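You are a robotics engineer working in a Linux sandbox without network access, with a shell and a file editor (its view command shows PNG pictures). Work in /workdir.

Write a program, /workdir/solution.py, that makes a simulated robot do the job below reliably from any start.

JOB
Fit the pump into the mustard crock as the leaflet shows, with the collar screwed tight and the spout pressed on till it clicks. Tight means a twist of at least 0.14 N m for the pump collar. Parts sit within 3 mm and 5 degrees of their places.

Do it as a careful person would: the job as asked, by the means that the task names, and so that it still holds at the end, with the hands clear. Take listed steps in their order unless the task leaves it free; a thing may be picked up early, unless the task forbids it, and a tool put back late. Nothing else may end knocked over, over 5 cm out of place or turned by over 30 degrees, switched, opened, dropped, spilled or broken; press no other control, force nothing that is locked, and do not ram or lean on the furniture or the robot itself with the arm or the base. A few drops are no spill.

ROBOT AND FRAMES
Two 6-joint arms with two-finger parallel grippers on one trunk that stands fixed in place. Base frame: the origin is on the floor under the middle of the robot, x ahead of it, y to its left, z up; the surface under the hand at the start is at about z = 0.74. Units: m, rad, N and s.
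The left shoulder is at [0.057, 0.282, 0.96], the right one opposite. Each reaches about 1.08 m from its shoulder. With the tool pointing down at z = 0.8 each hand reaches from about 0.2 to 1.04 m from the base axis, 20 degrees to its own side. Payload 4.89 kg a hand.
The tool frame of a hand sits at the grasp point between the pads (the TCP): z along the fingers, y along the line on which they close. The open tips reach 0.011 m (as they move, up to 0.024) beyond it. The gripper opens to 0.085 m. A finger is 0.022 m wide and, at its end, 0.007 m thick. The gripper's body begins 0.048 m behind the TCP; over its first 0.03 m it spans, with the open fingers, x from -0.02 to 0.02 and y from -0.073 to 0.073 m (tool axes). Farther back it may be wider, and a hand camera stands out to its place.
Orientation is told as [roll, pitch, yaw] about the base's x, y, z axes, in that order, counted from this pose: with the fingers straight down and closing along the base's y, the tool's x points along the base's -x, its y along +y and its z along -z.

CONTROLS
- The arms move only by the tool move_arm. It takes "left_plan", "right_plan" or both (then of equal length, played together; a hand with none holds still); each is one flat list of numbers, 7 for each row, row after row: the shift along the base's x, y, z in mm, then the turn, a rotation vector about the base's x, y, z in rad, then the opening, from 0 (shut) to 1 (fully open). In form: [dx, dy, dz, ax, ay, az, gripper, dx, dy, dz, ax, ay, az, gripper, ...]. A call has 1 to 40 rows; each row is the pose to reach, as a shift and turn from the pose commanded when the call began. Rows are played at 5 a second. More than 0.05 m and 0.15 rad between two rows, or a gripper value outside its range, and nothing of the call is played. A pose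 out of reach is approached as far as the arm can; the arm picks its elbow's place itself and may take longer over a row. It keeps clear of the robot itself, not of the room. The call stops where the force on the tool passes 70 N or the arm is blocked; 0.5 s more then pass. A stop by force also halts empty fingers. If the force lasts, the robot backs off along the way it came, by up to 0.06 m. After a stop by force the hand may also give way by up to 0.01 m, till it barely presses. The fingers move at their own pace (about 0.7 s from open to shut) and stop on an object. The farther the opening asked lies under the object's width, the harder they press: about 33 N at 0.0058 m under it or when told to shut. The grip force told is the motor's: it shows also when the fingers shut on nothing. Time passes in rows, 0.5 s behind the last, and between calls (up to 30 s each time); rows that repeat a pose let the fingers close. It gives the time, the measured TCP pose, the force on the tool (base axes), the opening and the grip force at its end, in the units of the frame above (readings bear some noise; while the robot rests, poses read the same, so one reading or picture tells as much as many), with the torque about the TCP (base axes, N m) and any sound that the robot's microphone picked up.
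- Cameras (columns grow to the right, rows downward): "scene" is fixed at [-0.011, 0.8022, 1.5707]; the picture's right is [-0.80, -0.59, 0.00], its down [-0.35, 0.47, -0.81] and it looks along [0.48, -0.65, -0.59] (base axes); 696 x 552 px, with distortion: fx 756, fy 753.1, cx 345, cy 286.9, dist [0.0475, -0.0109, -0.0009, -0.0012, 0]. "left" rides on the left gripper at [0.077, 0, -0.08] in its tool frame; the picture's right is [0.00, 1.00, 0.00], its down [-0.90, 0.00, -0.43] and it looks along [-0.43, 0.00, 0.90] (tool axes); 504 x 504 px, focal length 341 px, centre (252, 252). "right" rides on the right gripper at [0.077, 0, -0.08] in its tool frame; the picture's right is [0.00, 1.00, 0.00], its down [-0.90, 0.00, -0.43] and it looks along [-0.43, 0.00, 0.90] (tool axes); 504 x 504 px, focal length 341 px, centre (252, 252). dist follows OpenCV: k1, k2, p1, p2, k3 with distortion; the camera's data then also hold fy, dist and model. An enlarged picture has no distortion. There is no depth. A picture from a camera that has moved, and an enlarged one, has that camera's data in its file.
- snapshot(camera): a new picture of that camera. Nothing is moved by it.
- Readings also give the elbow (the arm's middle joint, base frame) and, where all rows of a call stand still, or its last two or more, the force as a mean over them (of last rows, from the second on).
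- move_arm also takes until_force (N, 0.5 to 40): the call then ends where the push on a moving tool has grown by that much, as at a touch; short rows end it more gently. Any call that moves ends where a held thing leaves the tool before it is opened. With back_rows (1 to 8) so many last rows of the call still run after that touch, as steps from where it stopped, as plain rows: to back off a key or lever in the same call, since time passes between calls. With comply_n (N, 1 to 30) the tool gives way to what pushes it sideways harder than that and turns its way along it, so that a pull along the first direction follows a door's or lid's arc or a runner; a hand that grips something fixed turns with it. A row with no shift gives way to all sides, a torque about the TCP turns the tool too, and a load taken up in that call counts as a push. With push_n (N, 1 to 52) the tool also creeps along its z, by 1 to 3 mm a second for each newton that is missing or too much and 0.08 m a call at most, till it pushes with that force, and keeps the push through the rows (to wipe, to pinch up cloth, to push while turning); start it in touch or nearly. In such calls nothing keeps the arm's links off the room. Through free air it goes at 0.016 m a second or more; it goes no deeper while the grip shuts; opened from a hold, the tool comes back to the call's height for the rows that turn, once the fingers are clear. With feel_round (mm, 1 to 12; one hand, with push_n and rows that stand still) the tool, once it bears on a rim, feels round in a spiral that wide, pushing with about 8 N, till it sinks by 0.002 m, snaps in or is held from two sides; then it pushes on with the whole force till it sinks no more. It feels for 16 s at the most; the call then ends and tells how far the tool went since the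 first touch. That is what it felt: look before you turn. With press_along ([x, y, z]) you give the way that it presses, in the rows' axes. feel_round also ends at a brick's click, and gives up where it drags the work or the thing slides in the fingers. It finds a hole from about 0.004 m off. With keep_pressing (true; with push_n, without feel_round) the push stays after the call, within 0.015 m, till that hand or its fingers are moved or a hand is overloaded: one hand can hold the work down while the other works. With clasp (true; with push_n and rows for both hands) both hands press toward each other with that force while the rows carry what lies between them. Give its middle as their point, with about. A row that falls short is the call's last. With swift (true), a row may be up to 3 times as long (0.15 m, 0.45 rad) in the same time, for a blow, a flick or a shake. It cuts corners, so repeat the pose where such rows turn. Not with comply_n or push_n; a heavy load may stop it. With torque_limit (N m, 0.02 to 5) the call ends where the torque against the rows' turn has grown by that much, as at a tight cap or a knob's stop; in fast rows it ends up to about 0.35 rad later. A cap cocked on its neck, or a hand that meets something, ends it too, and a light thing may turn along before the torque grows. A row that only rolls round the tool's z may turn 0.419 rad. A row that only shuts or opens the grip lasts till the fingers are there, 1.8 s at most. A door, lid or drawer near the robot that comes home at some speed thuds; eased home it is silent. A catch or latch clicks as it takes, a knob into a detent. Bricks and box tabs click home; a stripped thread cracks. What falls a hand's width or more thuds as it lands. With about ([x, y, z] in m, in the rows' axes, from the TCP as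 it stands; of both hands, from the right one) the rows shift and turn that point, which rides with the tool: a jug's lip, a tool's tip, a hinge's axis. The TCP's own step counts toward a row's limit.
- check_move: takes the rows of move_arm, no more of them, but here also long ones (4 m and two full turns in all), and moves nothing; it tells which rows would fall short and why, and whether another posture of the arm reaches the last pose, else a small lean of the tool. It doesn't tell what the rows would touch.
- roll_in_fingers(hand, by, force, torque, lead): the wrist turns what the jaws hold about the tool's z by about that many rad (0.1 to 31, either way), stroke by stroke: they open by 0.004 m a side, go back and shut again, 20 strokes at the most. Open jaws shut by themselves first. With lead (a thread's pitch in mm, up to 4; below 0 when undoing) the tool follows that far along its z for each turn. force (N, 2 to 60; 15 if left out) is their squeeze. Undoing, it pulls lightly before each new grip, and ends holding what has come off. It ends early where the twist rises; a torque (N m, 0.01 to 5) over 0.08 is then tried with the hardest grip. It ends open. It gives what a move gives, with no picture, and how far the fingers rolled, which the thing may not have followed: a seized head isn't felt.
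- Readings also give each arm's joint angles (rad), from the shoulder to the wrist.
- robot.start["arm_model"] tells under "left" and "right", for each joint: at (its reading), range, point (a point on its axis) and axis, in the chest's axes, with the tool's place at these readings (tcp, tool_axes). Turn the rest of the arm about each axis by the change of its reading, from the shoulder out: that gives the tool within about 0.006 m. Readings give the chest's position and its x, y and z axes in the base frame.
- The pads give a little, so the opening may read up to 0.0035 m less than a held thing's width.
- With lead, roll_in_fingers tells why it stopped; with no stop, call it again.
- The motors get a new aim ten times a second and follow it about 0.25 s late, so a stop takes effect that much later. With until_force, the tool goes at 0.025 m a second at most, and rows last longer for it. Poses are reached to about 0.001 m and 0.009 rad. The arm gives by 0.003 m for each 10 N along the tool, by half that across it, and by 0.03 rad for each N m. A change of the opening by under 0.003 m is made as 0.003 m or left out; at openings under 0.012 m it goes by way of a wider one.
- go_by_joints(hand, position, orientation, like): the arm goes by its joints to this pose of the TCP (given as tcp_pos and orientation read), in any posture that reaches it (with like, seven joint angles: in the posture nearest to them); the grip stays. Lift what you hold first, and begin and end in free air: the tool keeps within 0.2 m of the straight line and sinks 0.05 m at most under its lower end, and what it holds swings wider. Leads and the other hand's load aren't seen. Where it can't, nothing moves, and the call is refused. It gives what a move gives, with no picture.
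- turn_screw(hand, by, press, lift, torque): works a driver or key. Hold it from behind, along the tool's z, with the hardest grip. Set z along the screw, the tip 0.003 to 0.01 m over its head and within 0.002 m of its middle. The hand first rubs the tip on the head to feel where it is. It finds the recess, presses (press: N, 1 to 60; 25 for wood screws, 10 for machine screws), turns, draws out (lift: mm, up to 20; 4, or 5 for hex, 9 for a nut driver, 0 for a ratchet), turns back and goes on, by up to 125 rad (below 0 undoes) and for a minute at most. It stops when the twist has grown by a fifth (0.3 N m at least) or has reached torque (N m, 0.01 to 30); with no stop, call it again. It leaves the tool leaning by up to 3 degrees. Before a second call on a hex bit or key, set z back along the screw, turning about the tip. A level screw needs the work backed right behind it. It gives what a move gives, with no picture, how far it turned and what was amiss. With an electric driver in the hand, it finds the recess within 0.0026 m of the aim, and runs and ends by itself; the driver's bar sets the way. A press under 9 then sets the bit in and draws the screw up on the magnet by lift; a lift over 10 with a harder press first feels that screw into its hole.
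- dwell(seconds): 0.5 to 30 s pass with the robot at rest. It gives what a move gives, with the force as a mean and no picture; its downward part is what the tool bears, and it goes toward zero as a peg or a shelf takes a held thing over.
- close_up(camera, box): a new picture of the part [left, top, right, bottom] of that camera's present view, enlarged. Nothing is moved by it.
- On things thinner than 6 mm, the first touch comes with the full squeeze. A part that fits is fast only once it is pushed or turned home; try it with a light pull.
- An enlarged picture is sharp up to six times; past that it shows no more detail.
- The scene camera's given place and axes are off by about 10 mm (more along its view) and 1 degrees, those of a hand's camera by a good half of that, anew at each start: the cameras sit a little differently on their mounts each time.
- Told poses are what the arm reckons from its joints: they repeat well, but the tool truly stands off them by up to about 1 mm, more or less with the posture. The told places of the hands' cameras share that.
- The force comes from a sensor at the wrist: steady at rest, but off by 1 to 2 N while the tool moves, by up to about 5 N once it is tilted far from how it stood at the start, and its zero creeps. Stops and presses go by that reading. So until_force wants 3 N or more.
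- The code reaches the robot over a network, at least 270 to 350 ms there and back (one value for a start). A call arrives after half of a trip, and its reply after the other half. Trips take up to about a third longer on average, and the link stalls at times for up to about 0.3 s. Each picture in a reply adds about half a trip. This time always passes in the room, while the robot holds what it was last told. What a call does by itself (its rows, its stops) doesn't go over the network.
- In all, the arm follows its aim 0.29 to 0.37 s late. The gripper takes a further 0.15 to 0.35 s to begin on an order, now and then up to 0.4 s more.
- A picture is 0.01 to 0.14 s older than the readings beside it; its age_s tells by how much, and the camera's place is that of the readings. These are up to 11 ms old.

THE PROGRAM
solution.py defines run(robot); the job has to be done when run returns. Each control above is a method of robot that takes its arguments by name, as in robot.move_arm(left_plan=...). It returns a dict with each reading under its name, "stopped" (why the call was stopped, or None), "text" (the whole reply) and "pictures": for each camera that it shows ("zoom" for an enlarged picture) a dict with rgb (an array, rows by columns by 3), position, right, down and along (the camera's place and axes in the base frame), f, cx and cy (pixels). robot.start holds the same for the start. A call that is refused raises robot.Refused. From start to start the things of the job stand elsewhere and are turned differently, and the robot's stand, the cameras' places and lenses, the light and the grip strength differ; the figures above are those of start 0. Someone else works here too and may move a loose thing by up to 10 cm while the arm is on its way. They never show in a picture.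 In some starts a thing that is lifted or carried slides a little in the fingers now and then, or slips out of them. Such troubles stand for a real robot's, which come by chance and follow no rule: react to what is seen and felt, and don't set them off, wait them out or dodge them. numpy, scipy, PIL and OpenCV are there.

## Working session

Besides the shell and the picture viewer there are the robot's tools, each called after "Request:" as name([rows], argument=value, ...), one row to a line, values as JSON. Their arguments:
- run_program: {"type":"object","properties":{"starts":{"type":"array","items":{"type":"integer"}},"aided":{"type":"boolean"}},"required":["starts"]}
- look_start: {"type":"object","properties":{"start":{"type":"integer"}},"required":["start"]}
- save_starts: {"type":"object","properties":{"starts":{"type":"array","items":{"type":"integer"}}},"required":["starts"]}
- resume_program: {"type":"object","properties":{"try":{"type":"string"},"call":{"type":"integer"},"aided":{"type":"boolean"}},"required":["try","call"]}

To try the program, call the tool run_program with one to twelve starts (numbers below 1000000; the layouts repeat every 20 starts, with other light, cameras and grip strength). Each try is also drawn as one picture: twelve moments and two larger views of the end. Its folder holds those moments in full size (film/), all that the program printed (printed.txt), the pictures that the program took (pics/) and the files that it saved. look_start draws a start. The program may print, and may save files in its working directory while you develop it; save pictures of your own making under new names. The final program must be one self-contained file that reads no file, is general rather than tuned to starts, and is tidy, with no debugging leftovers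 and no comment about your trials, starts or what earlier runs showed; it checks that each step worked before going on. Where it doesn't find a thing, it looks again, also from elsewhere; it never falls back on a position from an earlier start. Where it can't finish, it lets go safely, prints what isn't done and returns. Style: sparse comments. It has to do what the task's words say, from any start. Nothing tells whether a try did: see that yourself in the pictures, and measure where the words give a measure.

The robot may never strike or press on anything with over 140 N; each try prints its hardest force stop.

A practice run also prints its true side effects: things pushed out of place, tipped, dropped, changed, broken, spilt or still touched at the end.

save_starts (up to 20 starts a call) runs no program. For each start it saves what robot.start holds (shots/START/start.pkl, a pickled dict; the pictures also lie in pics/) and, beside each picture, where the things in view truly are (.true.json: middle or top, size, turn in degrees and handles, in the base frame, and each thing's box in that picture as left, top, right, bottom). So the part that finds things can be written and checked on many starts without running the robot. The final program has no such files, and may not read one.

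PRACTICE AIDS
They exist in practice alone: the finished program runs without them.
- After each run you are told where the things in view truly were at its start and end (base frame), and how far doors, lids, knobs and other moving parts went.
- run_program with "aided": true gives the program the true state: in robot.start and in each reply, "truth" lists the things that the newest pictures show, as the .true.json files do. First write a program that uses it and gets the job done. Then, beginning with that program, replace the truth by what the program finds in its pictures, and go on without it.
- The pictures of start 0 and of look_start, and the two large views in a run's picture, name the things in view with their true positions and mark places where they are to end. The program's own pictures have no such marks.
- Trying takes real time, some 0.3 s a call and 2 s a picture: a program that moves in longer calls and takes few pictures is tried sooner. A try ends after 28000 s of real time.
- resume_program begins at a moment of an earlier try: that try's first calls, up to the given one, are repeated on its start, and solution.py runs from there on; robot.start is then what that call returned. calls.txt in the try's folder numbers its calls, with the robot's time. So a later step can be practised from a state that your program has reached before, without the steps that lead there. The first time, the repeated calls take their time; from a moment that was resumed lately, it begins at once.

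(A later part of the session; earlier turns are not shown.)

View /tmp/m0.png

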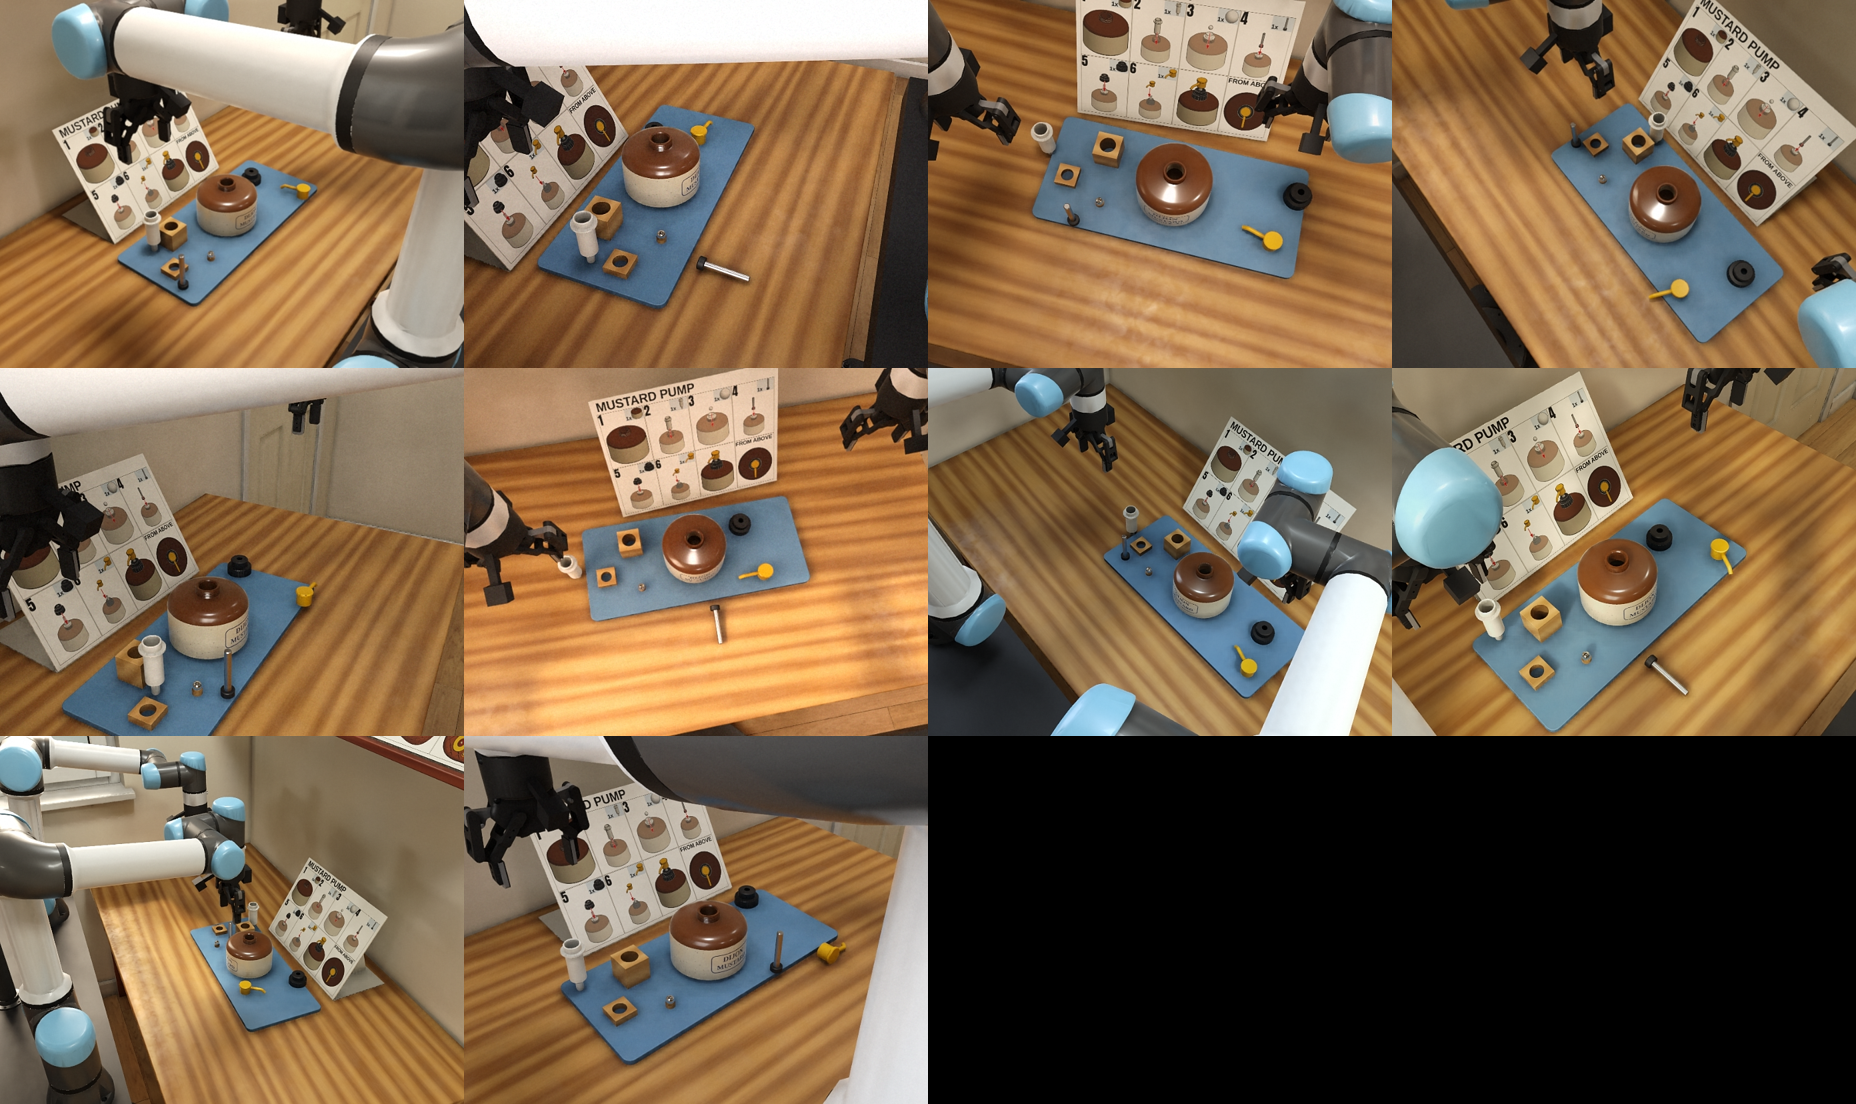

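View /tmp/m1.png

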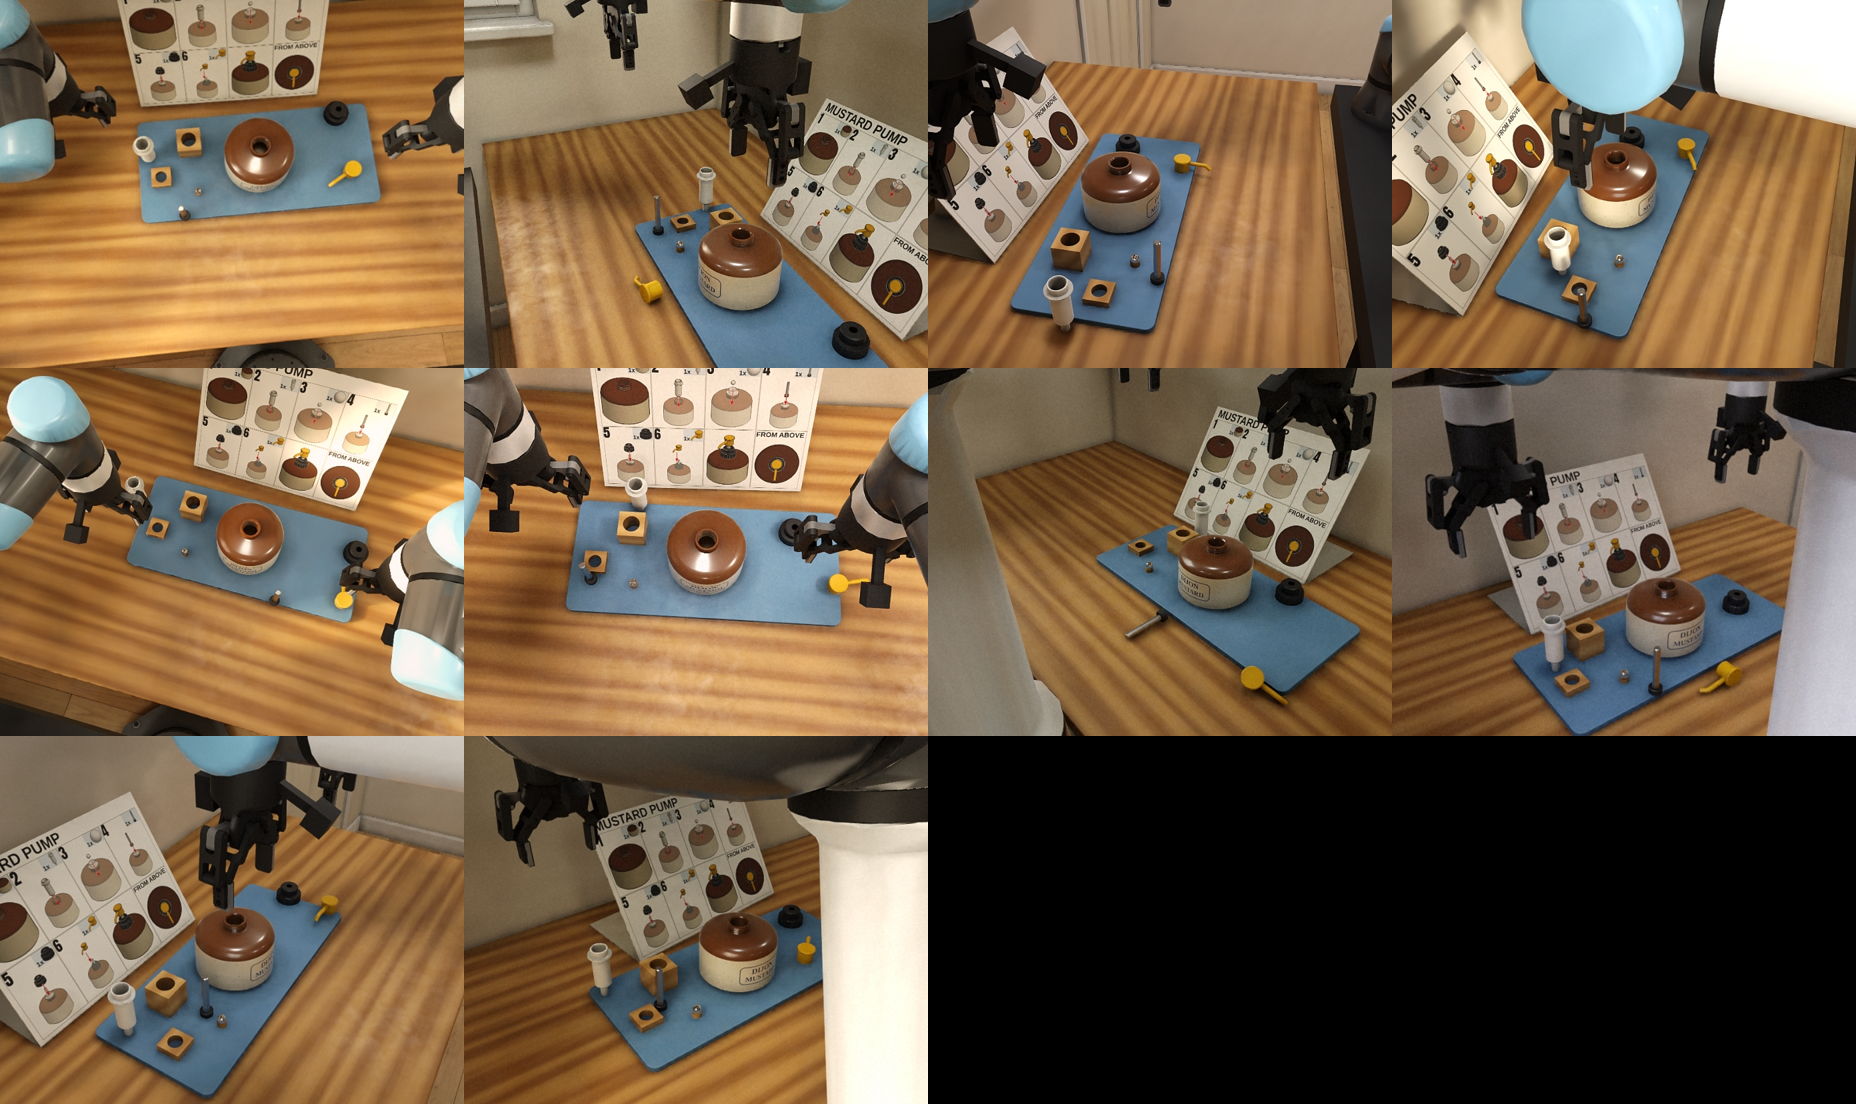

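```bash
cd /workdir; python3 -c "
import json,pickle
for k in range(20):
    T={}
    for c in ['scene','left','right']:
        d=json.load(open(f'shots/{k}/pics/000_{c}.true.json'))
        for t in d['things']: T[t['name']]=t
    s=pickle.load(open(f'shots/{k}/start.pkl','rb'))
    print(k,s['left_tcp_pos'],s['right_tcp_pos'],s['pictures']['scene']['position'],s['chest position'])
    for n,t in T.items(): print('   ',n,t['centre'],t['size'],t['yaw'],t['tilt'],t['foot_top_z'])
"
```

```text
0 [0.5458, 0.2768, 1.1209] [0.5254, -0.1951, 1.1252] [-0.011   0.8022  1.5707] [-0.0001, 0.0001, 0.96]
    pump barrel [0.657, 0.18, 0.805] [0.042, 0.042, 0.107] 132.0 0 [0.752, 0.859]
    valve ball [0.532, 0.125, 0.767] [0.016, 0.016, 0.016] -90.0 0 [0.759, 0.775]
    pump plunger [0.526, 0.229, 0.798] [0.024, 0.024, 0.092] -143.0 0 [0.752, 0.844]
    pump collar [0.638, -0.191, 0.769] [0.054, 0.054, 0.035] 14.0 0 [0.752, 0.787]
    pump spout [0.509, -0.21, 0.767] [0.036, 0.083, 0.03] 101.0 0 [0.752, 0.782]
    mustard crock [0.592, -0.015, 0.809] [0.15, 0.15, 0.115] -90.0 0 [0.752, 0.867]
    blue prep board [0.592, -0.015, 0.771] [0.54, 0.24, 0.062] -90.0 0 [0.74, 0.802]
1 [0.6092, 0.3585, 1.0787] [0.5222, -0.2011, 1.0901] [0.2716 0.6663 1.4254] [-0.0, 0.0001, 0.9601]
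    pump barrel [0.625, 0.212, 0.805] [0.042, 0.042, 0.107] -106.0 0 [0.752, 0.859]
    valve ball [0.532, 0.125, 0.767] [0.016, 0.016, 0.016] -90.0 0 [0.759, 0.775]
    pump plunger [0.407, 0.148, 0.749] [0.024, 0.024, 0.092] 70.0 94 [0.732, 0.767]
    pump collar [0.667, -0.145, 0.769] [0.054, 0.054, 0.035] 16.0 0 [0.752, 0.787]
    pump spout [0.571, -0.198, 0.767] [0.036, 0.083, 0.03] -7.0 0 [0.752, 0.782]
    mustard crock [0.592, -0.015, 0.809] [0.15, 0.15, 0.115] -90.0 0 [0.752, 0.867]
    blue prep board [0.592, -0.015, 0.771] [0.54, 0.24, 0.062] -90.0 0 [0.74, 0.802]
    mustard pump leaflet [0.834, 0.063, 0.873] [0.42, 0.193, 0.265] -92.0 0 [0.74, 1.005]
2 [0.4942, 0.2644, 1.082] [0.6296, -0.1906, 1.0553] [ 0.2257 -0.0626  1.7362] [-0.0001, 0.0, 0.9601]
    pump barrel [0.623, 0.262, 0.793] [0.042, 0.042, 0.107] 62.0 0 [0.74, 0.847]
    valve ball [0.532, 0.125, 0.767] [0.016, 0.016, 0.016] -90.0 0 [0.759, 0.775]
    pump plunger [0.483, 0.165, 0.798] [0.024, 0.024, 0.092] -34.0 0 [0.752, 0.844]
    pump collar [0.643, -0.266, 0.769] [0.054, 0.054, 0.035] -114.0 0 [0.752, 0.787]
    pump spout [0.539, -0.207, 0.767] [0.036, 0.083, 0.03] 163.0 0 [0.752, 0.782]
    mustard crock [0.592, -0.015, 0.809] [0.15, 0.15, 0.115] -90.0 0 [0.752, 0.867]
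    blue prep board [0.592, -0.015, 0.771] [0.54, 0.24, 0.062] -90.0 0 [0.74, 0.802]
    mustard pump leaflet [0.84, 0.032, 0.873] [0.42, 0.193, 0.265] -86.0 0 [0.74, 1.005]
3 [0.5525, 0.0932, 1.0649] [0.607, -0.4488, 1.0699] [ 0.3069 -0.319   1.7177] [-0.0001, 0.0001, 0.9601]
    pump barrel [0.691, 0.03, 0.805] [0.042, 0.042, 0.107] 41.0 0 [0.752, 0.859]
    valve ball [0.532, 0.025, 0.767] [0.016, 0.016, 0.016] -90.0 0 [0.759, 0.775]
    pump plunger [0.539, 0.138, 0.798] [0.024, 0.024, 0.092] -131.0 0 [0.752, 0.844]
    pump collar [0.631, -0.326, 0.769] [0.054, 0.054, 0.035] 65.0 0 [0.752, 0.787]
    pump spout [0.485, -0.263, 0.767] [0.036, 0.083, 0.03] -113.0 0 [0.752, 0.782]
    mustard crock [0.592, -0.115, 0.809] [0.15, 0.15, 0.115] -90.0 0 [0.752, 0.867]
    blue prep board [0.592, -0.115, 0.771] [0.54, 0.24, 0.062] -90.0 0 [0.74, 0.802]
    mustard pump leaflet [0.833, -0.061, 0.873] [0.42, 0.193, 0.265] -90.0 0 [0.74, 1.005]
4 [0.649, 0.3811, 1.0504] [0.5824, -0.259, 1.1013] [0.2339 0.709  1.3606] [0.0, -0.0, 0.9599]
    pump barrel [0.642, 0.207, 0.805] [0.042, 0.042, 0.107] -90.0 0 [0.752, 0.859]
    valve ball [0.582, 0.175, 0.767] [0.016, 0.016, 0.016] -90.0 0 [0.759, 0.775]
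    pump plunger [0.536, 0.155, 0.798] [0.024, 0.024, 0.092] 54.0 0 [0.752, 0.844]
    pump collar [0.702, -0.21, 0.769] [0.054, 0.054, 0.035] -171.0 0 [0.752, 0.787]
    pump spout [0.522, -0.182, 0.767] [0.036, 0.083, 0.03] -3.0 0 [0.752, 0.782]
    mustard crock [0.642, 0.035, 0.809] [0.15, 0.15, 0.115] -90.0 0 [0.752, 0.867]
5 [0.5552, 0.2148, 1.1197] [0.6933, -0.4101, 1.0684] [0.3059 0.0126 1.732 ] [-0.0, -0.0001, 0.9602]
    pump barrel [0.646, 0.226, 0.793] [0.042, 0.042, 0.107] 161.0 0 [0.74, 0.847]
    valve ball [0.582, 0.075, 0.767] [0.016, 0.016, 0.016] -90.0 0 [0.759, 0.775]
    pump plunger [0.46, -0.087, 0.749] [0.024, 0.024, 0.092] -93.0 94 [0.732, 0.767]
    pump collar [0.698, -0.194, 0.769] [0.054, 0.054, 0.035] -109.0 0 [0.752, 0.787]
    pump spout [0.561, -0.201, 0.767] [0.036, 0.083, 0.03] -179.0 0 [0.752, 0.782]
    mustard crock [0.642, -0.065, 0.809] [0.15, 0.15, 0.115] -90.0 0 [0.752, 0.867]
    mustard pump leaflet [0.893, -0.107, 0.873] [0.42, 0.193, 0.265] -86.0 0 [0.74, 1.005]
6 [0.5202, 0.4038, 1.0445] [0.5499, -0.1072, 1.0613] [ 0.0369 -0.3808  1.8501] [-0.0001, 0.0, 0.9601]
    pump barrel [0.588, 0.365, 0.793] [0.042, 0.042, 0.107] -71.0 0 [0.74, 0.847]
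    valve ball [0.532, 0.225, 0.767] [0.016, 0.016, 0.016] -90.0 0 [0.759, 0.775]
    pump plunger [0.518, 0.307, 0.798] [0.024, 0.024, 0.092] 73.0 0 [0.752, 0.844]
    pump collar [0.623, -0.097, 0.769] [0.054, 0.054, 0.035] -159.0 0 [0.752, 0.787]
    pump spout [0.532, -0.117, 0.767] [0.036, 0.083, 0.03] 160.0 0 [0.752, 0.782]
    mustard crock [0.592, 0.085, 0.809] [0.15, 0.15, 0.115] -90.0 0 [0.752, 0.867]
    blue prep board [0.592, 0.085, 0.771] [0.54, 0.24, 0.062] -90.0 0 [0.74, 0.802]
    mustard pump leaflet [0.849, 0.131, 0.873] [0.42, 0.193, 0.265] -94.0 0 [0.74, 1.005]
7 [0.5713, 0.2838, 1.0814] [0.5318, -0.1766, 1.1264] [0.175  0.3835 1.5916] [-0.0, 0.0002, 0.9602]
    pump barrel [0.682, 0.208, 0.805] [0.042, 0.042, 0.107] -180.0 0 [0.752, 0.859]
    valve ball [0.532, 0.125, 0.767] [0.016, 0.016, 0.016] -90.0 0 [0.759, 0.775]
    pump plunger [0.407, 0.046, 0.749] [0.024, 0.024, 0.092] 70.0 94 [0.732, 0.767]
    pump collar [0.628, -0.174, 0.769] [0.054, 0.054, 0.035] 175.0 0 [0.752, 0.787]
    pump spout [0.495, -0.222, 0.767] [0.036, 0.083, 0.03] -119.0 0 [0.752, 0.782]
    mustard crock [0.592, -0.015, 0.809] [0.15, 0.15, 0.115] -90.0 0 [0.752, 0.867]
    blue prep board [0.592, -0.015, 0.771] [0.54, 0.24, 0.062] -90.0 0 [0.74, 0.802]
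8 [0.5759, 0.2227, 1.0705] [0.5175, -0.2153, 1.082] [ 0.1183 -1.2507  1.7985] [0.0001, -0.0, 0.9601]
    pump barrel [0.739, 0.124, 0.805] [0.042, 0.042, 0.107] 95.0 0 [0.752, 0.859]
    valve ball [0.582, 0.075, 0.767] [0.016, 0.016, 0.016] -90.0 0 [0.759, 0.775]
    pump plunger [0.629, 0.067, 0.798] [0.024, 0.024, 0.092] 86.0 0 [0.752, 0.844]
    pump collar [0.748, -0.203, 0.769] [0.054, 0.054, 0.035] -85.0 0 [0.752, 0.787]
    pump spout [0.597, -0.195, 0.767] [0.036, 0.083, 0.03] 53.0 0 [0.752, 0.782]
    mustard crock [0.642, -0.065, 0.809] [0.15, 0.15, 0.115] -90.0 0 [0.752, 0.867]
    blue prep board [0.642, -0.065, 0.771] [0.54, 0.24, 0.062] -90.0 0 [0.74, 0.802]
9 [0.5723, 0.3421, 1.0806] [0.5249, -0.1962, 1.0962] [0.0103 0.5499 1.3975] [0.0002, -0.0001, 0.9601]
    pump barrel [0.675, 0.277, 0.805] [0.042, 0.042, 0.107] -81.0 0 [0.752, 0.859]
    valve ball [0.532, 0.175, 0.767] [0.016, 0.016, 0.016] -90.0 0 [0.759, 0.775]
    pump plunger [0.478, -0.041, 0.798] [0.024, 0.024, 0.092] -87.0 0 [0.752, 0.844]
    pump collar [0.688, -0.164, 0.769] [0.054, 0.054, 0.035] 144.0 0 [0.752, 0.787]
    pump spout [0.445, -0.177, 0.752] [0.036, 0.083, 0.03] -70.0 86 [0.725, 0.779]
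    mustard crock [0.592, 0.035, 0.809] [0.15, 0.15, 0.115] -90.0 0 [0.752, 0.867]
    blue prep board [0.592, 0.035, 0.771] [0.54, 0.24, 0.062] -90.0 0 [0.74, 0.802]
10 [0.6471, 0.3494, 1.0583] [0.5322, -0.1757, 1.1208] [0.3486 0.125  1.7627] [-0.0002, 0.0, 0.96]
    pump barrel [0.67, 0.278, 0.805] [0.042, 0.042, 0.107] -176.0 0 [0.752, 0.859]
    valve ball [0.582, 0.175, 0.767] [0.016, 0.016, 0.016] -90.0 0 [0.759, 0.775]
    pump plunger [0.53, 0.209, 0.798] [0.024, 0.024, 0.092] -1.0 0 [0.752, 0.844]
    pump collar [0.738, -0.16, 0.769] [0.054, 0.054, 0.035] -13.0 0 [0.752, 0.787]
    pump spout [0.586, -0.154, 0.767] [0.036, 0.083, 0.03] -151.0 0 [0.752, 0.782]
    mustard crock [0.642, 0.035, 0.809] [0.15, 0.15, 0.115] -90.0 0 [0.752, 0.867]
    mustard pump leaflet [0.897, 0.082, 0.873] [0.42, 0.193, 0.265] -91.0 0 [0.74, 1.005]
    blue prep board [0.642, 0.035, 0.771] [0.54, 0.24, 0.062] -90.0 0 [0.74, 0.802]
11 [0.4924, 0.267, 1.1051] [0.5182, -0.2133, 1.0915] [ 0.2346 -0.6655  1.3557] [-0.0001, -0.0, 0.9599]
    pump barrel [0.646, 0.193, 0.805] [0.042, 0.042, 0.107] -131.0 0 [0.752, 0.859]
    valve ball [0.532, 0.075, 0.767] [0.016, 0.016, 0.016] -90.0 0 [0.759, 0.775]
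    pump plunger [0.513, 0.153, 0.798] [0.024, 0.024, 0.092] -96.0 0 [0.752, 0.844]
    pump collar [0.684, -0.267, 0.769] [0.054, 0.054, 0.035] 84.0 0 [0.752, 0.787]
    pump spout [0.43, -0.001, 0.752] [0.036, 0.083, 0.03] -96.0 86 [0.725, 0.779]
    mustard crock [0.592, -0.065, 0.809] [0.15, 0.15, 0.115] -90.0 0 [0.752, 0.867]
    blue prep board [0.592, -0.065, 0.771] [0.54, 0.24, 0.062] -90.0 0 [0.74, 0.802]
12 [0.6391, 0.3454, 1.1122] [0.5307, -0.1803, 1.1266] [0.3678 0.7156 1.4057] [-0.0001, 0.0001, 0.9601]
    pump barrel [0.609, 0.268, 0.793] [0.042, 0.042, 0.107] 118.0 0 [0.74, 0.847]
    valve ball [0.532, 0.125, 0.767] [0.016, 0.016, 0.016] -90.0 0 [0.759, 0.775]
    pump plunger [0.486, 0.154, 0.798] [0.024, 0.024, 0.092] -95.0 0 [0.752, 0.844]
    pump collar [0.633, -0.218, 0.769] [0.054, 0.054, 0.035] 104.0 0 [0.752, 0.787]
    pump spout [0.476, -0.168, 0.767] [0.036, 0.083, 0.03] -94.0 0 [0.752, 0.782]
    mustard crock [0.592, -0.015, 0.809] [0.15, 0.15, 0.115] -90.0 0 [0.752, 0.867]
    blue prep board [0.592, -0.015, 0.771] [0.54, 0.24, 0.062] -90.0 0 [0.74, 0.802]
13 [0.5049, 0.244, 1.1277] [0.5405, -0.1476, 1.1048] [0.3384 0.5962 1.4704] [-0.0, -0.0002, 0.9601]
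    pump barrel [0.617, 0.177, 0.805] [0.042, 0.042, 0.107] -46.0 0 [0.752, 0.859]
    valve ball [0.532, 0.125, 0.767] [0.016, 0.016, 0.016] -90.0 0 [0.759, 0.775]
    pump plunger [0.542, 0.251, 0.798] [0.024, 0.024, 0.092] 167.0 0 [0.752, 0.844]
    pump collar [0.624, -0.184, 0.769] [0.054, 0.054, 0.035] -22.0 0 [0.752, 0.787]
    pump spout [0.492, -0.175, 0.767] [0.036, 0.083, 0.03] -146.0 0 [0.752, 0.782]
    mustard crock [0.592, -0.015, 0.809] [0.15, 0.15, 0.115] -90.0 0 [0.752, 0.867]
    blue prep board [0.592, -0.015, 0.771] [0.54, 0.24, 0.062] -90.0 0 [0.74, 0.802]
14 [0.5384, 0.1594, 1.0436] [0.5148, -0.307, 1.0465] [ 0.2937 -0.1128  1.7341] [-0.0, 0.0001, 0.9601]
    pump barrel [0.684, 0.22, 0.793] [0.042, 0.042, 0.107] -38.0 0 [0.74, 0.847]
    valve ball [0.582, 0.075, 0.767] [0.016, 0.016, 0.016] -90.0 0 [0.759, 0.775]
    pump plunger [0.526, -0.157, 0.798] [0.024, 0.024, 0.092] 31.0 0 [0.752, 0.844]
    pump collar [0.689, -0.313, 0.769] [0.054, 0.054, 0.035] 180.0 0 [0.752, 0.787]
    pump spout [0.589, -0.301, 0.767] [0.036, 0.083, 0.03] 102.0 0 [0.752, 0.782]
    mustard crock [0.642, -0.065, 0.809] [0.15, 0.15, 0.115] -90.0 0 [0.752, 0.867]
    blue prep board [0.642, -0.065, 0.771] [0.54, 0.24, 0.062] -90.0 0 [0.74, 0.802]
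15 [0.6053, 0.2655, 1.0855] [0.5409, -0.1459, 1.0901] [0.3049 0.0411 1.7015] [0.0001, -0.0001, 0.96]
    pump barrel [0.75, 0.176, 0.805] [0.042, 0.042, 0.107] 93.0 0 [0.752, 0.859]
    valve ball [0.582, 0.175, 0.767] [0.016, 0.016, 0.016] -90.0 0 [0.759, 0.775]
    pump plunger [0.587, 0.26, 0.798] [0.024, 0.024, 0.092] -172.0 0 [0.752, 0.844]
    pump collar [0.71, -0.14, 0.769] [0.054, 0.054, 0.035] -54.0 0 [0.752, 0.787]
    pump spout [0.605, -0.247, 0.767] [0.036, 0.083, 0.03] 12.0 0 [0.752, 0.782]
    mustard crock [0.642, 0.035, 0.809] [0.15, 0.15, 0.115] -90.0 0 [0.752, 0.867]
    blue prep board [0.642, 0.035, 0.771] [0.54, 0.24, 0.062] -90.0 0 [0.74, 0.802]
    mustard pump leaflet [0.903, 0.052, 0.873] [0.42, 0.193, 0.265] -88.0 0 [0.74, 1.005]
16 [0.5858, 0.2093, 1.135] [0.5111, -0.2302, 1.1232] [-0.0105 -0.5725  1.3766] [-0.0003, 0.0, 0.96]
    pump barrel [0.698, 0.132, 0.805] [0.042, 0.042, 0.107] -53.0 0 [0.752, 0.859]
    valve ball [0.532, 0.125, 0.767] [0.016, 0.016, 0.016] -90.0 0 [0.759, 0.775]
    pump plunger [0.413, -0.009, 0.749] [0.024, 0.024, 0.092] -99.0 94 [0.729, 0.769]
    pump collar [0.686, -0.136, 0.769] [0.054, 0.054, 0.035] 74.0 0 [0.752, 0.787]
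    pump spout [0.458, -0.259, 0.756] [0.036, 0.083, 0.03] 1.0 38 [0.723, 0.788]
    mustard crock [0.592, -0.015, 0.809] [0.15, 0.15, 0.115] -90.0 0 [0.752, 0.867]
    mustard pump leaflet [0.852, 0.085, 0.873] [0.42, 0.193, 0.265] -90.0 0 [0.74, 1.005]
    blue prep board [0.592, -0.015, 0.771] [0.54, 0.24, 0.062] -90.0 0 [0.74, 0.802]
17 [0.5537, 0.2643, 1.0687] [0.6385, -0.2778, 1.0311] [-0.0162  0.4786  1.3458] [0.0001, 0.0001, 0.9599]
    pump barrel [0.626, 0.157, 0.805] [0.042, 0.042, 0.107] -122.0 0 [0.752, 0.859]
    valve ball [0.532, 0.075, 0.767] [0.016, 0.016, 0.016] -90.0 0 [0.759, 0.775]
    pump plunger [0.479, 0.049, 0.798] [0.024, 0.024, 0.092] 166.0 0 [0.752, 0.844]
    pump collar [0.579, -0.253, 0.769] [0.054, 0.054, 0.035] -26.0 0 [0.752, 0.787]
    pump spout [0.437, -0.058, 0.752] [0.036, 0.083, 0.03] -110.0 86 [0.725, 0.779]
    mustard crock [0.592, -0.065, 0.809] [0.15, 0.15, 0.115] -90.0 0 [0.752, 0.867]
    blue prep board [0.592, -0.065, 0.771] [0.54, 0.24, 0.062] -90.0 0 [0.74, 0.802]
    mustard pump leaflet [0.864, -0.063, 0.873] [0.42, 0.193, 0.265] -87.0 0 [0.74, 1.005]
18 [0.5082, 0.2363, 1.111] [0.5419, -0.1435, 1.0643] [0.2724 0.6556 1.4321] [0.0001, 0.0001, 0.9597]
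    pump barrel [0.707, 0.273, 0.805] [0.042, 0.042, 0.107] -132.0 0 [0.752, 0.859]
    valve ball [0.582, 0.175, 0.767] [0.016, 0.016, 0.016] -90.0 0 [0.759, 0.775]
    pump plunger [0.618, 0.169, 0.798] [0.024, 0.024, 0.092] -102.0 0 [0.752, 0.844]
    pump collar [0.653, -0.223, 0.769] [0.054, 0.054, 0.035] -123.0 0 [0.752, 0.787]
    pump spout [0.557, -0.204, 0.767] [0.036, 0.083, 0.03] 177.0 0 [0.752, 0.782]
    mustard crock [0.642, 0.035, 0.809] [0.15, 0.15, 0.115] -90.0 0 [0.752, 0.867]
    blue prep board [0.642, 0.035, 0.771] [0.54, 0.24, 0.062] -90.0 0 [0.74, 0.802]
19 [0.6411, 0.2835, 1.0779] [0.5705, -0.2205, 1.1222] [0.0177 0.5082 1.3791] [0.0, 0.0001, 0.9601]
    pump barrel [0.679, 0.232, 0.805] [0.042, 0.042, 0.107] 6.0 0 [0.752, 0.859]
    valve ball [0.532, 0.125, 0.767] [0.016, 0.016, 0.016] -90.0 0 [0.759, 0.775]
    pump plunger [0.586, 0.167, 0.798] [0.024, 0.024, 0.092] 76.0 0 [0.752, 0.844]
    pump collar [0.654, -0.223, 0.769] [0.054, 0.054, 0.035] 93.0 0 [0.752, 0.787]
    pump spout [0.549, -0.167, 0.767] [0.036, 0.083, 0.03] 38.0 0 [0.752, 0.782]
    mustard crock [0.592, -0.015, 0.809] [0.15, 0.15, 0.115] -90.0 0 [0.752, 0.867]
    mustard pump leaflet [0.851, -0.072, 0.873] [0.42, 0.193, 0.265] -83.0 0 [0.74, 1.005]
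    blue prep board [0.592, -0.015, 0.771] [0.54, 0.24, 0.062] -90.0 0 [0.74, 0.802]
```

```bash
mkdir -p /workdir/dev && cd /workdir && cat > dev/base.py <<'EOF'
import numpy as np, cv2, pickle
from scipy.spatial.transform import Rotation as Rot

R0 = np.diag([-1.0, 1.0, -1.0])
def rpy_to_R(rpy):
    return Rot.from_euler('xyz', rpy).as_matrix() @ R0
def R_of(yaw=0.0, pitch=0.0, roll=0.0):
    return rpy_to_R([roll, pitch, yaw])

class Arm:
    def __init__(self, robot, side):
        self.robot, self.side = robot, side
        s = robot.start
        self.p = np.array(s[side + '_tcp_pos'], float)
        self.R = rpy_to_R(s[side + '_orientation'])
        self.g = min(1.0, s[side + '_finger_gap'] / 0.085)
        self.last = s
    def rows(self, p, R, g, step=0.04, turn=0.13, hold=0):
        d = np.array(p) - self.p
        rv = Rot.from_matrix(R @ self.R.T).as_rotvec()
        n = max(1, int(np.ceil(max(np.linalg.norm(d) / step, np.linalg.norm(rv) / turn))))
        out = [list(d * 1000 * (i + 1) / n) + list(rv * (i + 1) / n) + [g] for i in range(n)]
        return out + [out[-1]] * hold
    def go(self, p=None, R=None, g=None, step=0.04, turn=0.13, hold=0, **kw):
        p = self.p if p is None else np.array(p, float)
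        R = self.R if R is None else R
        g = self.g if g is None else g
        rows = self.rows(p, R, g, step, turn, hold)
        r = self.robot.move_arm(**{self.side + '_plan': [float(v) for row in rows for v in row]}, **kw)
        self.p, self.R, self.g, self.last = p, R, g, r
        return r
    def pos(self): return np.array(self.last[self.side + '_tcp_pos'])

def zoom_at(robot, cam, pic, P, half):
    d = np.array(P) - pic['position']
    z = d @ pic['along']
    u = pic['cx'] + pic['f'] * (d @ pic['right']) / z
    v = pic['cy'] + pic['f'] * (d @ pic['down']) / z
    h = half * pic['f'] / z
    H, W = pic['rgb'].shape[:2]
    box = [int(max(0, u - h)), int(max(0, v - h)), int(min(W, u + h)), int(min(H, v + h))]
    return robot.close_up(camera=cam, box=box)
EOF
cat dev/base.py > solution.py; cat >> solution.py <<'EOF'

def run(robot):
    T = {t['name']: t for t in robot.start['truth']} if isinstance(robot.start['truth'], list) else robot.start['truth']
    print(T)
    L, Rr = Arm(robot, 'left'), Arm(robot, 'right')
    r = Rr.go([0.5, -0.4, 1.1], R_of())
    print(r['text']); print(r.keys(), r['pictures'].keys())
    r = L.go([0.62, 0.05, 1.02], R_of(0, -0.55))
    print(r['text'])
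    pic = robot.snapshot(camera='left')
    print(pic['text'], pic['pictures'].keys())
    pic = pic['pictures']['left']
    for box in ([0,0,504,504],[60,140,260,340],[250,140,450,340],[60,40,260,240],[250,40,450,240]):
        z = robot.close_up(camera='left', box=box)
        print(z['text'], {k:(v if k!='rgb' else v.shape) for k,v in z['pictures']['zoom'].items()})
    sc = robot.snapshot(camera='scene')['pictures']['scene']
    for box in ([190,0,370,110],[350,0,530,110],[190,80,370,190],[350,80,530,190]):
        z = robot.close_up(camera='scene', box=box)
    print(z['text'], {k:(v if k!='rgb' else v.shape) for k,v in z['pictures']['zoom'].items()})
EOF
```

```text
(no output)
```

Request:
run_program(starts=[15], aided=true)

```text
start 15: the program ran to its end; ended at 10 s after 13 calls; force stops 0; side effects: none; picture: runs/002_start15/film.png
truly, at the start (base frame, m): pump barrel middle [0.75, 0.176, 0.805], turned 93.0 degrees; valve ball middle [0.582, 0.175, 0.767], turned -90.0 degrees; pump plunger middle [0.587, 0.26, 0.798], turned -172.0 degrees; pump collar middle [0.71, -0.14, 0.769], turned -54.0 degrees; pump spout middle [0.605, -0.247, 0.767], turned 12.0 degrees; mustard crock middle [0.642, 0.035, 0.809], turned -90.0 degrees; blue prep board middle [0.642, 0.035, 0.771], turned -90.0 degrees; mustard pump leaflet middle [0.903, 0.052, 0.873], turned -88.0 degrees
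truly, at the end (base frame, m): pump barrel middle [0.75, 0.176, 0.805], turned 93.0 degrees; pump collar middle [0.71, -0.14, 0.769], turned -54.0 degrees; pump spout middle [0.605, -0.247, 0.767], turned 12.0 degrees; mustard crock middle [0.642, 0.035, 0.809], turned -90.0 degrees; blue prep board middle [0.642, 0.035, 0.771], turned -90.0 degrees; mustard pump leaflet middle [0.903, 0.052, 0.873], turned -88.0 degrees
 -0.2]
left_ft_torque: [-0.05, -0.06, -0.04]
left_finger_gap: 0.0853
left_gripper_force: 0.2
left_joint angles: [0.471, 0.293, 0.0, 1.777, 2.566, 1.813, 0.414]
left_elbow: [0.1659, 0.3581, 1.3671]
right_tcp_pos: [0.4999, -0.4002, 1.0997]
right_orientation: [0.0, 0.001, 0.0]
right_force: [0.3, 1.2, -0.2]
right_ft_torque: [-0.17, 0.05, 0.0]
right_finger_gap: 0.0853
right_gripper_force: 0.1
right_joint angles: [-0.264, -0.166, 0.0, 1.831, 1.663, 1.571, -0.264]
right_elbow: [-0.0059, -0.395, 1.3792]
left joints allow a turn about the tool's z of: [3.316, -2.618]
chest position: [0.0001, -0.0002, 0.96]
chest axes: [[1.0, -0.0001, -0.0001], [0.0001, 1.0, 0.0], [0.0001, 0.0, 1.0]]
taken dict_keys(['left'])
1.00 times; it has an f, cx and cy of its own {'position': array([0.5136, 0.0496, 1.0484]), 'right': array([-0.005,  1.   ,  0.001]), 'down': array([0.5466, 0.0019, 0.8374]), 'along': array([ 0.8374,  0.0048, -0.5466]), 'f': 341.1, 'cx': 252.0, 'cy': 252.0, 'age_s': 0.041, 'rgb': (504, 504, 3)}
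2.52 times; it has an f, cx and cy of its own {'position': array([0.5136, 0.0496, 1.0484]), 'right': array([-0.005 ,  1.    ,  0.0011]), 'down': array([0.5467, 0.0018, 0.8373]), 'along': array([ 0.8373,  0.0048, -0.5467]), 'f': 859.5, 'cx': 483.8, 'cy': 282.2, 'age_s': 0.049, 'rgb': (504, 504, 3)}
2.52 times; it has an f, cx and cy of its own {'position': array([0.5136, 0.0496, 1.0484]), 'right': array([-0.005 ,  1.    ,  0.0011]), 'down': array([0.5467, 0.0018, 0.8373]), 'along': array([ 0.8373,  0.0048, -0.5467]), 'f': 859.5, 'cx': 5.0, 'cy': 282.2, 'age_s': 0.036, 'rgb': (504, 504, 3)}
2.52 times; it has an f, cx and cy of its own {'position': array([0.5136, 0.0497, 1.0484]), 'right': array([-0.005 ,  1.    ,  0.0011]), 'down': array([0.5467, 0.0018, 0.8373]), 'along': array([ 0.8373,  0.0048, -0.5467]), 'f': 859.5, 'cx': 483.8, 'cy': 534.2, 'age_s': 0.021, 'rgb': (504, 504, 3)}
2.52 times; it has an f, cx and cy of its own {'position': array([0.5136, 0.0496, 1.0484]), 'right': array([-0.005 ,  1.    ,  0.0011]), 'down': array([0.5467, 0.0018, 0.8373]), 'along': array([ 0.8373,  0.0048, -0.5467]), 'f': 859.5, 'cx': 5.0, 'cy': 534.2, 'age_s': 0.028, 'rgb': (504, 504, 3)}
3.88 times; it has an f, cx and cy of its own {'position': array([0.3049, 0.0411, 1.7015]), 'right': array([ 0.0581, -0.9983,  0.    ]), 'down': array([-0.9402, -0.0547, -0.3362]), 'along': array([ 0.3357,  0.0195, -0.9418]), 'f': 2882.3, 'cx': -19.4, 'cy': 863.2, 'age_s': 0.044, 'rgb': (549, 696, 3)}
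```

```bash
cd /workdir/runs/002_start15; ls -R . ; cat calls.txt; head -c 5000 printed.txt
```

```text
.:
calls.txt
film
film.png
pics
printed.txt
solution.py

./film:
00_0s.png
01_0s.png
02_5s.png
03_5s.png
04_5s.png
05_5s.png
06_7s.png
07_7s.png
08_7s.png
09_7s.png
10_10s.png
11_10s.png

./pics:
000_left.json
000_left.png
000_right.json
000_right.png
000_scene.json
000_scene.png
003_left.json
003_left.png
004_zoom.json
004_zoom.png
006_zoom.json
006_zoom.png
007_zoom.json
007_zoom.png
008_zoom.json
008_zoom.png
009_zoom.json
009_zoom.png
010_scene.json
010_scene.png
011_zoom.json
011_zoom.png
012_zoom.json
012_zoom.png
013_zoom.json
013_zoom.png
014_zoom.json
014_zoom.png
1 2.2 s move_arm
2 4.5 s move_arm
3 4.8 s snapshot
4 5.2 s close_up
5 5.7 s close_up
6 6.1 s close_up
7 6.6 s close_up
8 7.0 s close_up
9 7.4 s snapshot
10 7.8 s close_up
11 8.3 s close_up
12 8.9 s close_up
13 9.3 s close_up
{'pump barrel': {'name': 'pump barrel', 'centre': [0.75, 0.176, 0.805], 'size': [0.042, 0.042, 0.107], 'yaw': 93.0, 'tilt': 0, 'foot_top_z': [0.752, 0.859]}, 'valve ball': {'name': 'valve ball', 'centre': [0.582, 0.175, 0.767], 'size': [0.016, 0.016, 0.016], 'yaw': -90.0, 'tilt': 0, 'foot_top_z': [0.759, 0.775]}, 'pump plunger': {'name': 'pump plunger', 'centre': [0.587, 0.26, 0.798], 'size': [0.024, 0.024, 0.092], 'yaw': -172.0, 'tilt': 0, 'foot_top_z': [0.752, 0.844]}, 'pump collar': {'name': 'pump collar', 'centre': [0.71, -0.14, 0.769], 'size': [0.054, 0.054, 0.035], 'yaw': -54.0, 'tilt': 0, 'foot_top_z': [0.752, 0.787]}, 'pump spout': {'name': 'pump spout', 'centre': [0.605, -0.247, 0.767], 'size': [0.036, 0.083, 0.03], 'yaw': 12.0, 'tilt': 0, 'foot_top_z': [0.752, 0.782]}, 'mustard crock': {'name': 'mustard crock', 'centre': [0.642, 0.035, 0.809], 'size': [0.15, 0.15, 0.115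], 'yaw': -90.0, 'tilt': 0, 'foot_top_z': [0.752, 0.867]}, 'blue prep board': {'name': 'blue prep board', 'centre': [0.642, 0.035, 0.771], 'size': [0.54, 0.24, 0.062], 'yaw': -90.0, 'tilt': 0, 'foot_top_z': [0.74, 0.802]}, 'mustard pump leaflet': {'name': 'mustard pump leaflet', 'centre': [0.903, 0.052, 0.873], 'size': [0.42, 0.193, 0.265], 'yaw': -88.0, 'tilt': 0, 'foot_top_z': [0.74, 1.005]}}
clock: 2.2
left_tcp_pos: [0.6053, 0.2655, 1.0855]
left_orientation: [0.0, 0.0, 0.0]
left_force: [-0.2, -0.1, -0.1]
left_ft_torque: [0.0, -0.03, 0.01]
left_finger_gap: 0.0853
left_gripper_force: 0.0
left_joint angles: [0.037, 0.147, 0.0, 1.559, 1.707, 1.571, 0.037]
left_elbow: [0.1222, 0.4108, 1.3801]
right_tcp_pos: [0.4999, -0.4, 1.0998]
right_orientation: [0.003, 0.002, 0.0]
right_force: [0.8, 1.0, 0.0]
right_ft_torque: [-0.15, 0.12, -0.01]
right_finger_gap: 0.0853
right_gripper_force: 0.1
right_joint angles: [-0.265, -0.166, 0.0, 1.833, 1.663, 1.567, -0.267]
right_elbow: [-0.0059, -0.395, 1.3792]
right joints allow a turn about the tool's z of: [3.316, -2.793]
chest position: [0.0001, -0.0001, 0.96]
chest axes: [[1.0, -0.0001, 0.0], [0.0001, 1.0, 0.0], [0.0, 0.0, 1.0]]
dict_keys(['stopped', 'text', 'clock', 'left_tcp_pos', 'left_orientation', 'left_force', 'left_ft_torque', 'left_finger_gap', 'left_gripper_force', 'left_joint angles', 'left_elbow', 'right_tcp_pos', 'right_orientation', 'right_force', 'right_ft_torque', 'right_finger_gap', 'right_gripper_force', 'right_joint angles', 'right_elbow', "right joints allow a turn about the tool's z of", 'chest position', 'chest axes', 'truth', 'pictures']) dict_keys([])
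clock: 4.5
left_tcp_pos: [0.6197, 0.0497, 1.0201]
left_orientation: [0.003, -0.548, 0.004]
left_force: [0.1, 0.4, -0.2]
left_ft_torque: [-0.05, -0.06, -0.04]
left_finger_gap: 0.0853
left_gripper_force: 0.2
left_joint angles: [0.471, 0.293, 0.0, 1.777, 2.566, 1.813, 0.414]
left_elbow: [0.1659, 0.3581, 1.3671]
right_tcp_pos: [0.4999, -0.4002, 1.0997]
right_orientation: [0.0, 0.001, 0.0]
right_force: [0.3, 1.2, -0.2]
right_ft_torque: [-0.17, 0.05, 0.0]
right_finger_gap: 0.0853
right_gripper_force: 0.1
right_joint angles: [-0.264, -0.166, 0.0, 1.831, 1.663, 1.571, -0.264]
right_elbow: [-0.0059, -0.395, 1.3792]
left joints allow a turn about the tool's z of: [3.316, -2.618]
chest position: [0.0001, -0.0002, 0.96]
chest axes: [[1.0, -0.0001, -0.0001], [0.0001, 1.0, 0.0], [0.0001, 0.0, 1.0]]
taken dict_keys(['left'])
1.00 times; it has an f, cx and cy of its own {'position': array([0.5136, 0.0496, 1.0484]), 'right': array([-0.005,  1.   ,  0.001]), 'down': array([0.5466, 0.0019, 0.8374]), 'along': array([ 0.8374,  0.0048, -0.5466]), 'f': 341.1, 'cx': 252.0, 'cy': 252.0, 'age_s': 0.041, 'rgb': (504, 504, 3)}
2.52 times; it has an f, cx and cy of its own {'position': array([0.5136, 0.0496, 1.0484]), 'right': array([-0.005 ,  1.    ,  0.0011]), 'down': array([0.5467, 0.0018, 0.8373]), 'along': array([ 0.8373,  0.0048, -0.5467]), 'f': 859.5, 'cx': 483.8, 'cy': 282.2, 'age_s': 0.049, 'rgb': (504, 504, 3)}
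2.52 times; it has an f, cx and cy of its own {'position': array([0.5136, 0.0496, 1.0484]), 'right': array([-0.005 ,  1.    ,  0.0011]), 'down': array([0.5467, 0.0018, 0.8373]), 'along': array([ 0.8373,  0.0048, -0.5467]), 'f': 859.5, 'cx': 5.0, 'cy': 282.2, 'age_s': 0.036, 'rgb': (504, 504, 3)}
2.52 times; it has an f, cx and cy of its own {'position': array([0.5136, 0.0497, 1.0484]), 'right': array([-0.005 ,  1.    ,  0.0011]), 'down': array([0.5467, 0.0018, 0.8373]), 'along': array([ 0.8373,  0.0048, -0.5467]), 'f': 859.5, 'cx': 483.8, 'cy': 534.2, 'age_s': 0.021, 'rgb': (504, 504, 3)}
2.52 times; it has an f, cx and cy of its own {'position': array([0.5136, 0.0496, 1.0484]), 'right': array([-0.005 ,  1.    ,  0.0011]), 'down': array([0.5467, 0.0018, 0.8373]), 'along': array([ 0.8373,  0.0048, -0.5467]), 'f': 859.5, 'cx': 5.0, 'cy': 534.2, 'age_s': 0.028, 'rgb': (504, 504, 3)}
3.88 times; it has an f, cx and cy of its own {'position': array([0.3049, 0.0411, 1.7015]), 'right': array([ 0.0581, -0.9983,  0.    ]), 'down': array([-0.9402, -0.
```

View /workdir/runs/002_start15/film.png

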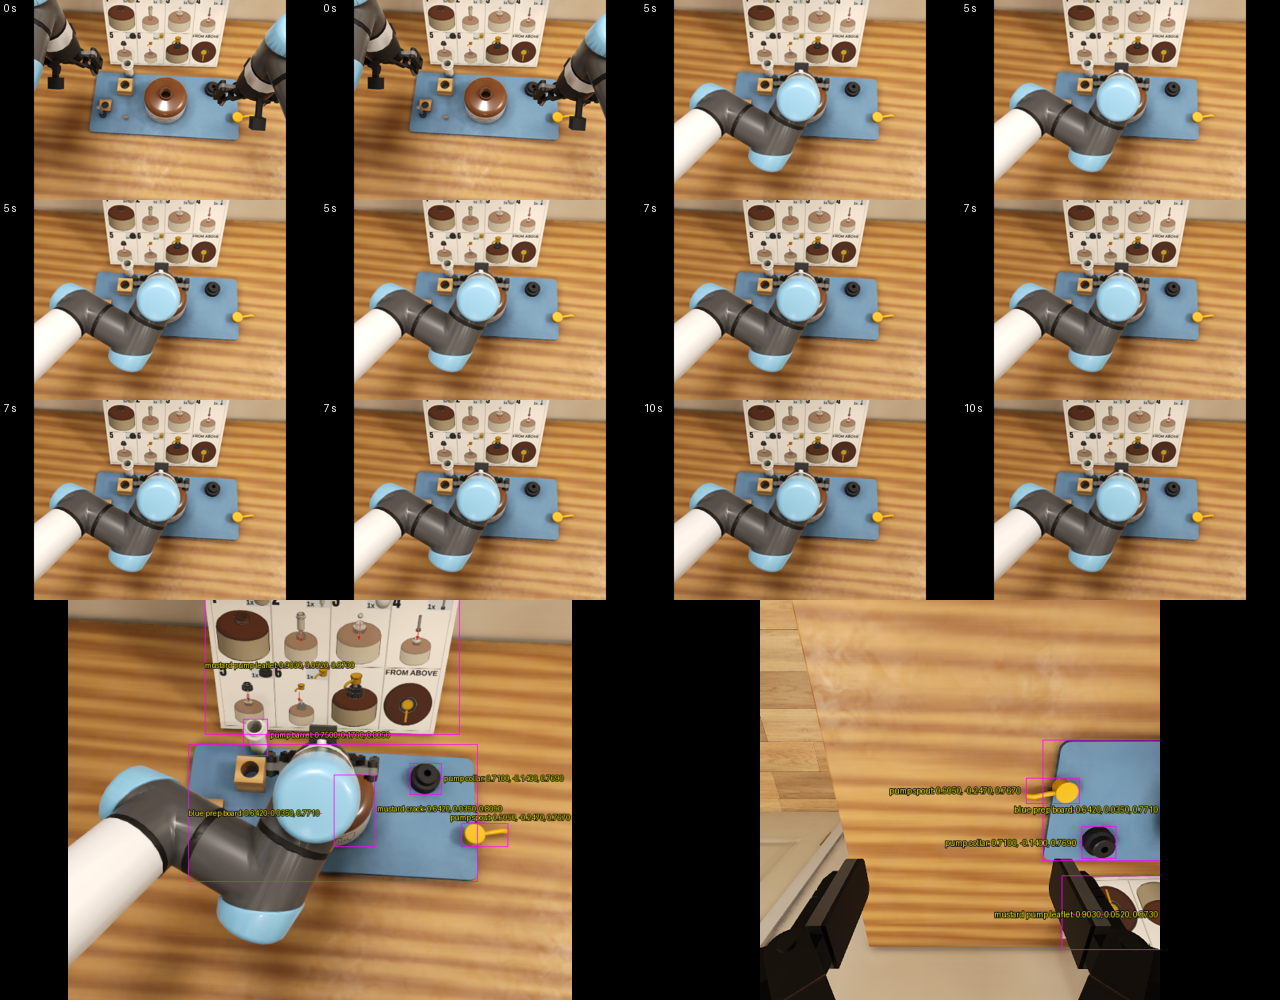

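```bash
cd /workdir/runs/002_start15/pics; python3 -c "
from PIL import Image
W=Image.new('RGB',(1512,1008))
for i,n in enumerate(['007_zoom','006_zoom','003_left','009_zoom','008_zoom']):
    W.paste(Image.open(n+'.png').rotate(180),((i%3)*504,(i//3)*504))
W.save('/tmp/a.png')
W=Image.new('RGB',(1392,1100))
for i,n in enumerate(['011_zoom','012_zoom','013_zoom','014_zoom']):
    W.paste(Image.open(n+'.png'),((i%2)*696,(i//2)*550))
W.save('/tmp/b.png')
"
```

```text
(no output)
```

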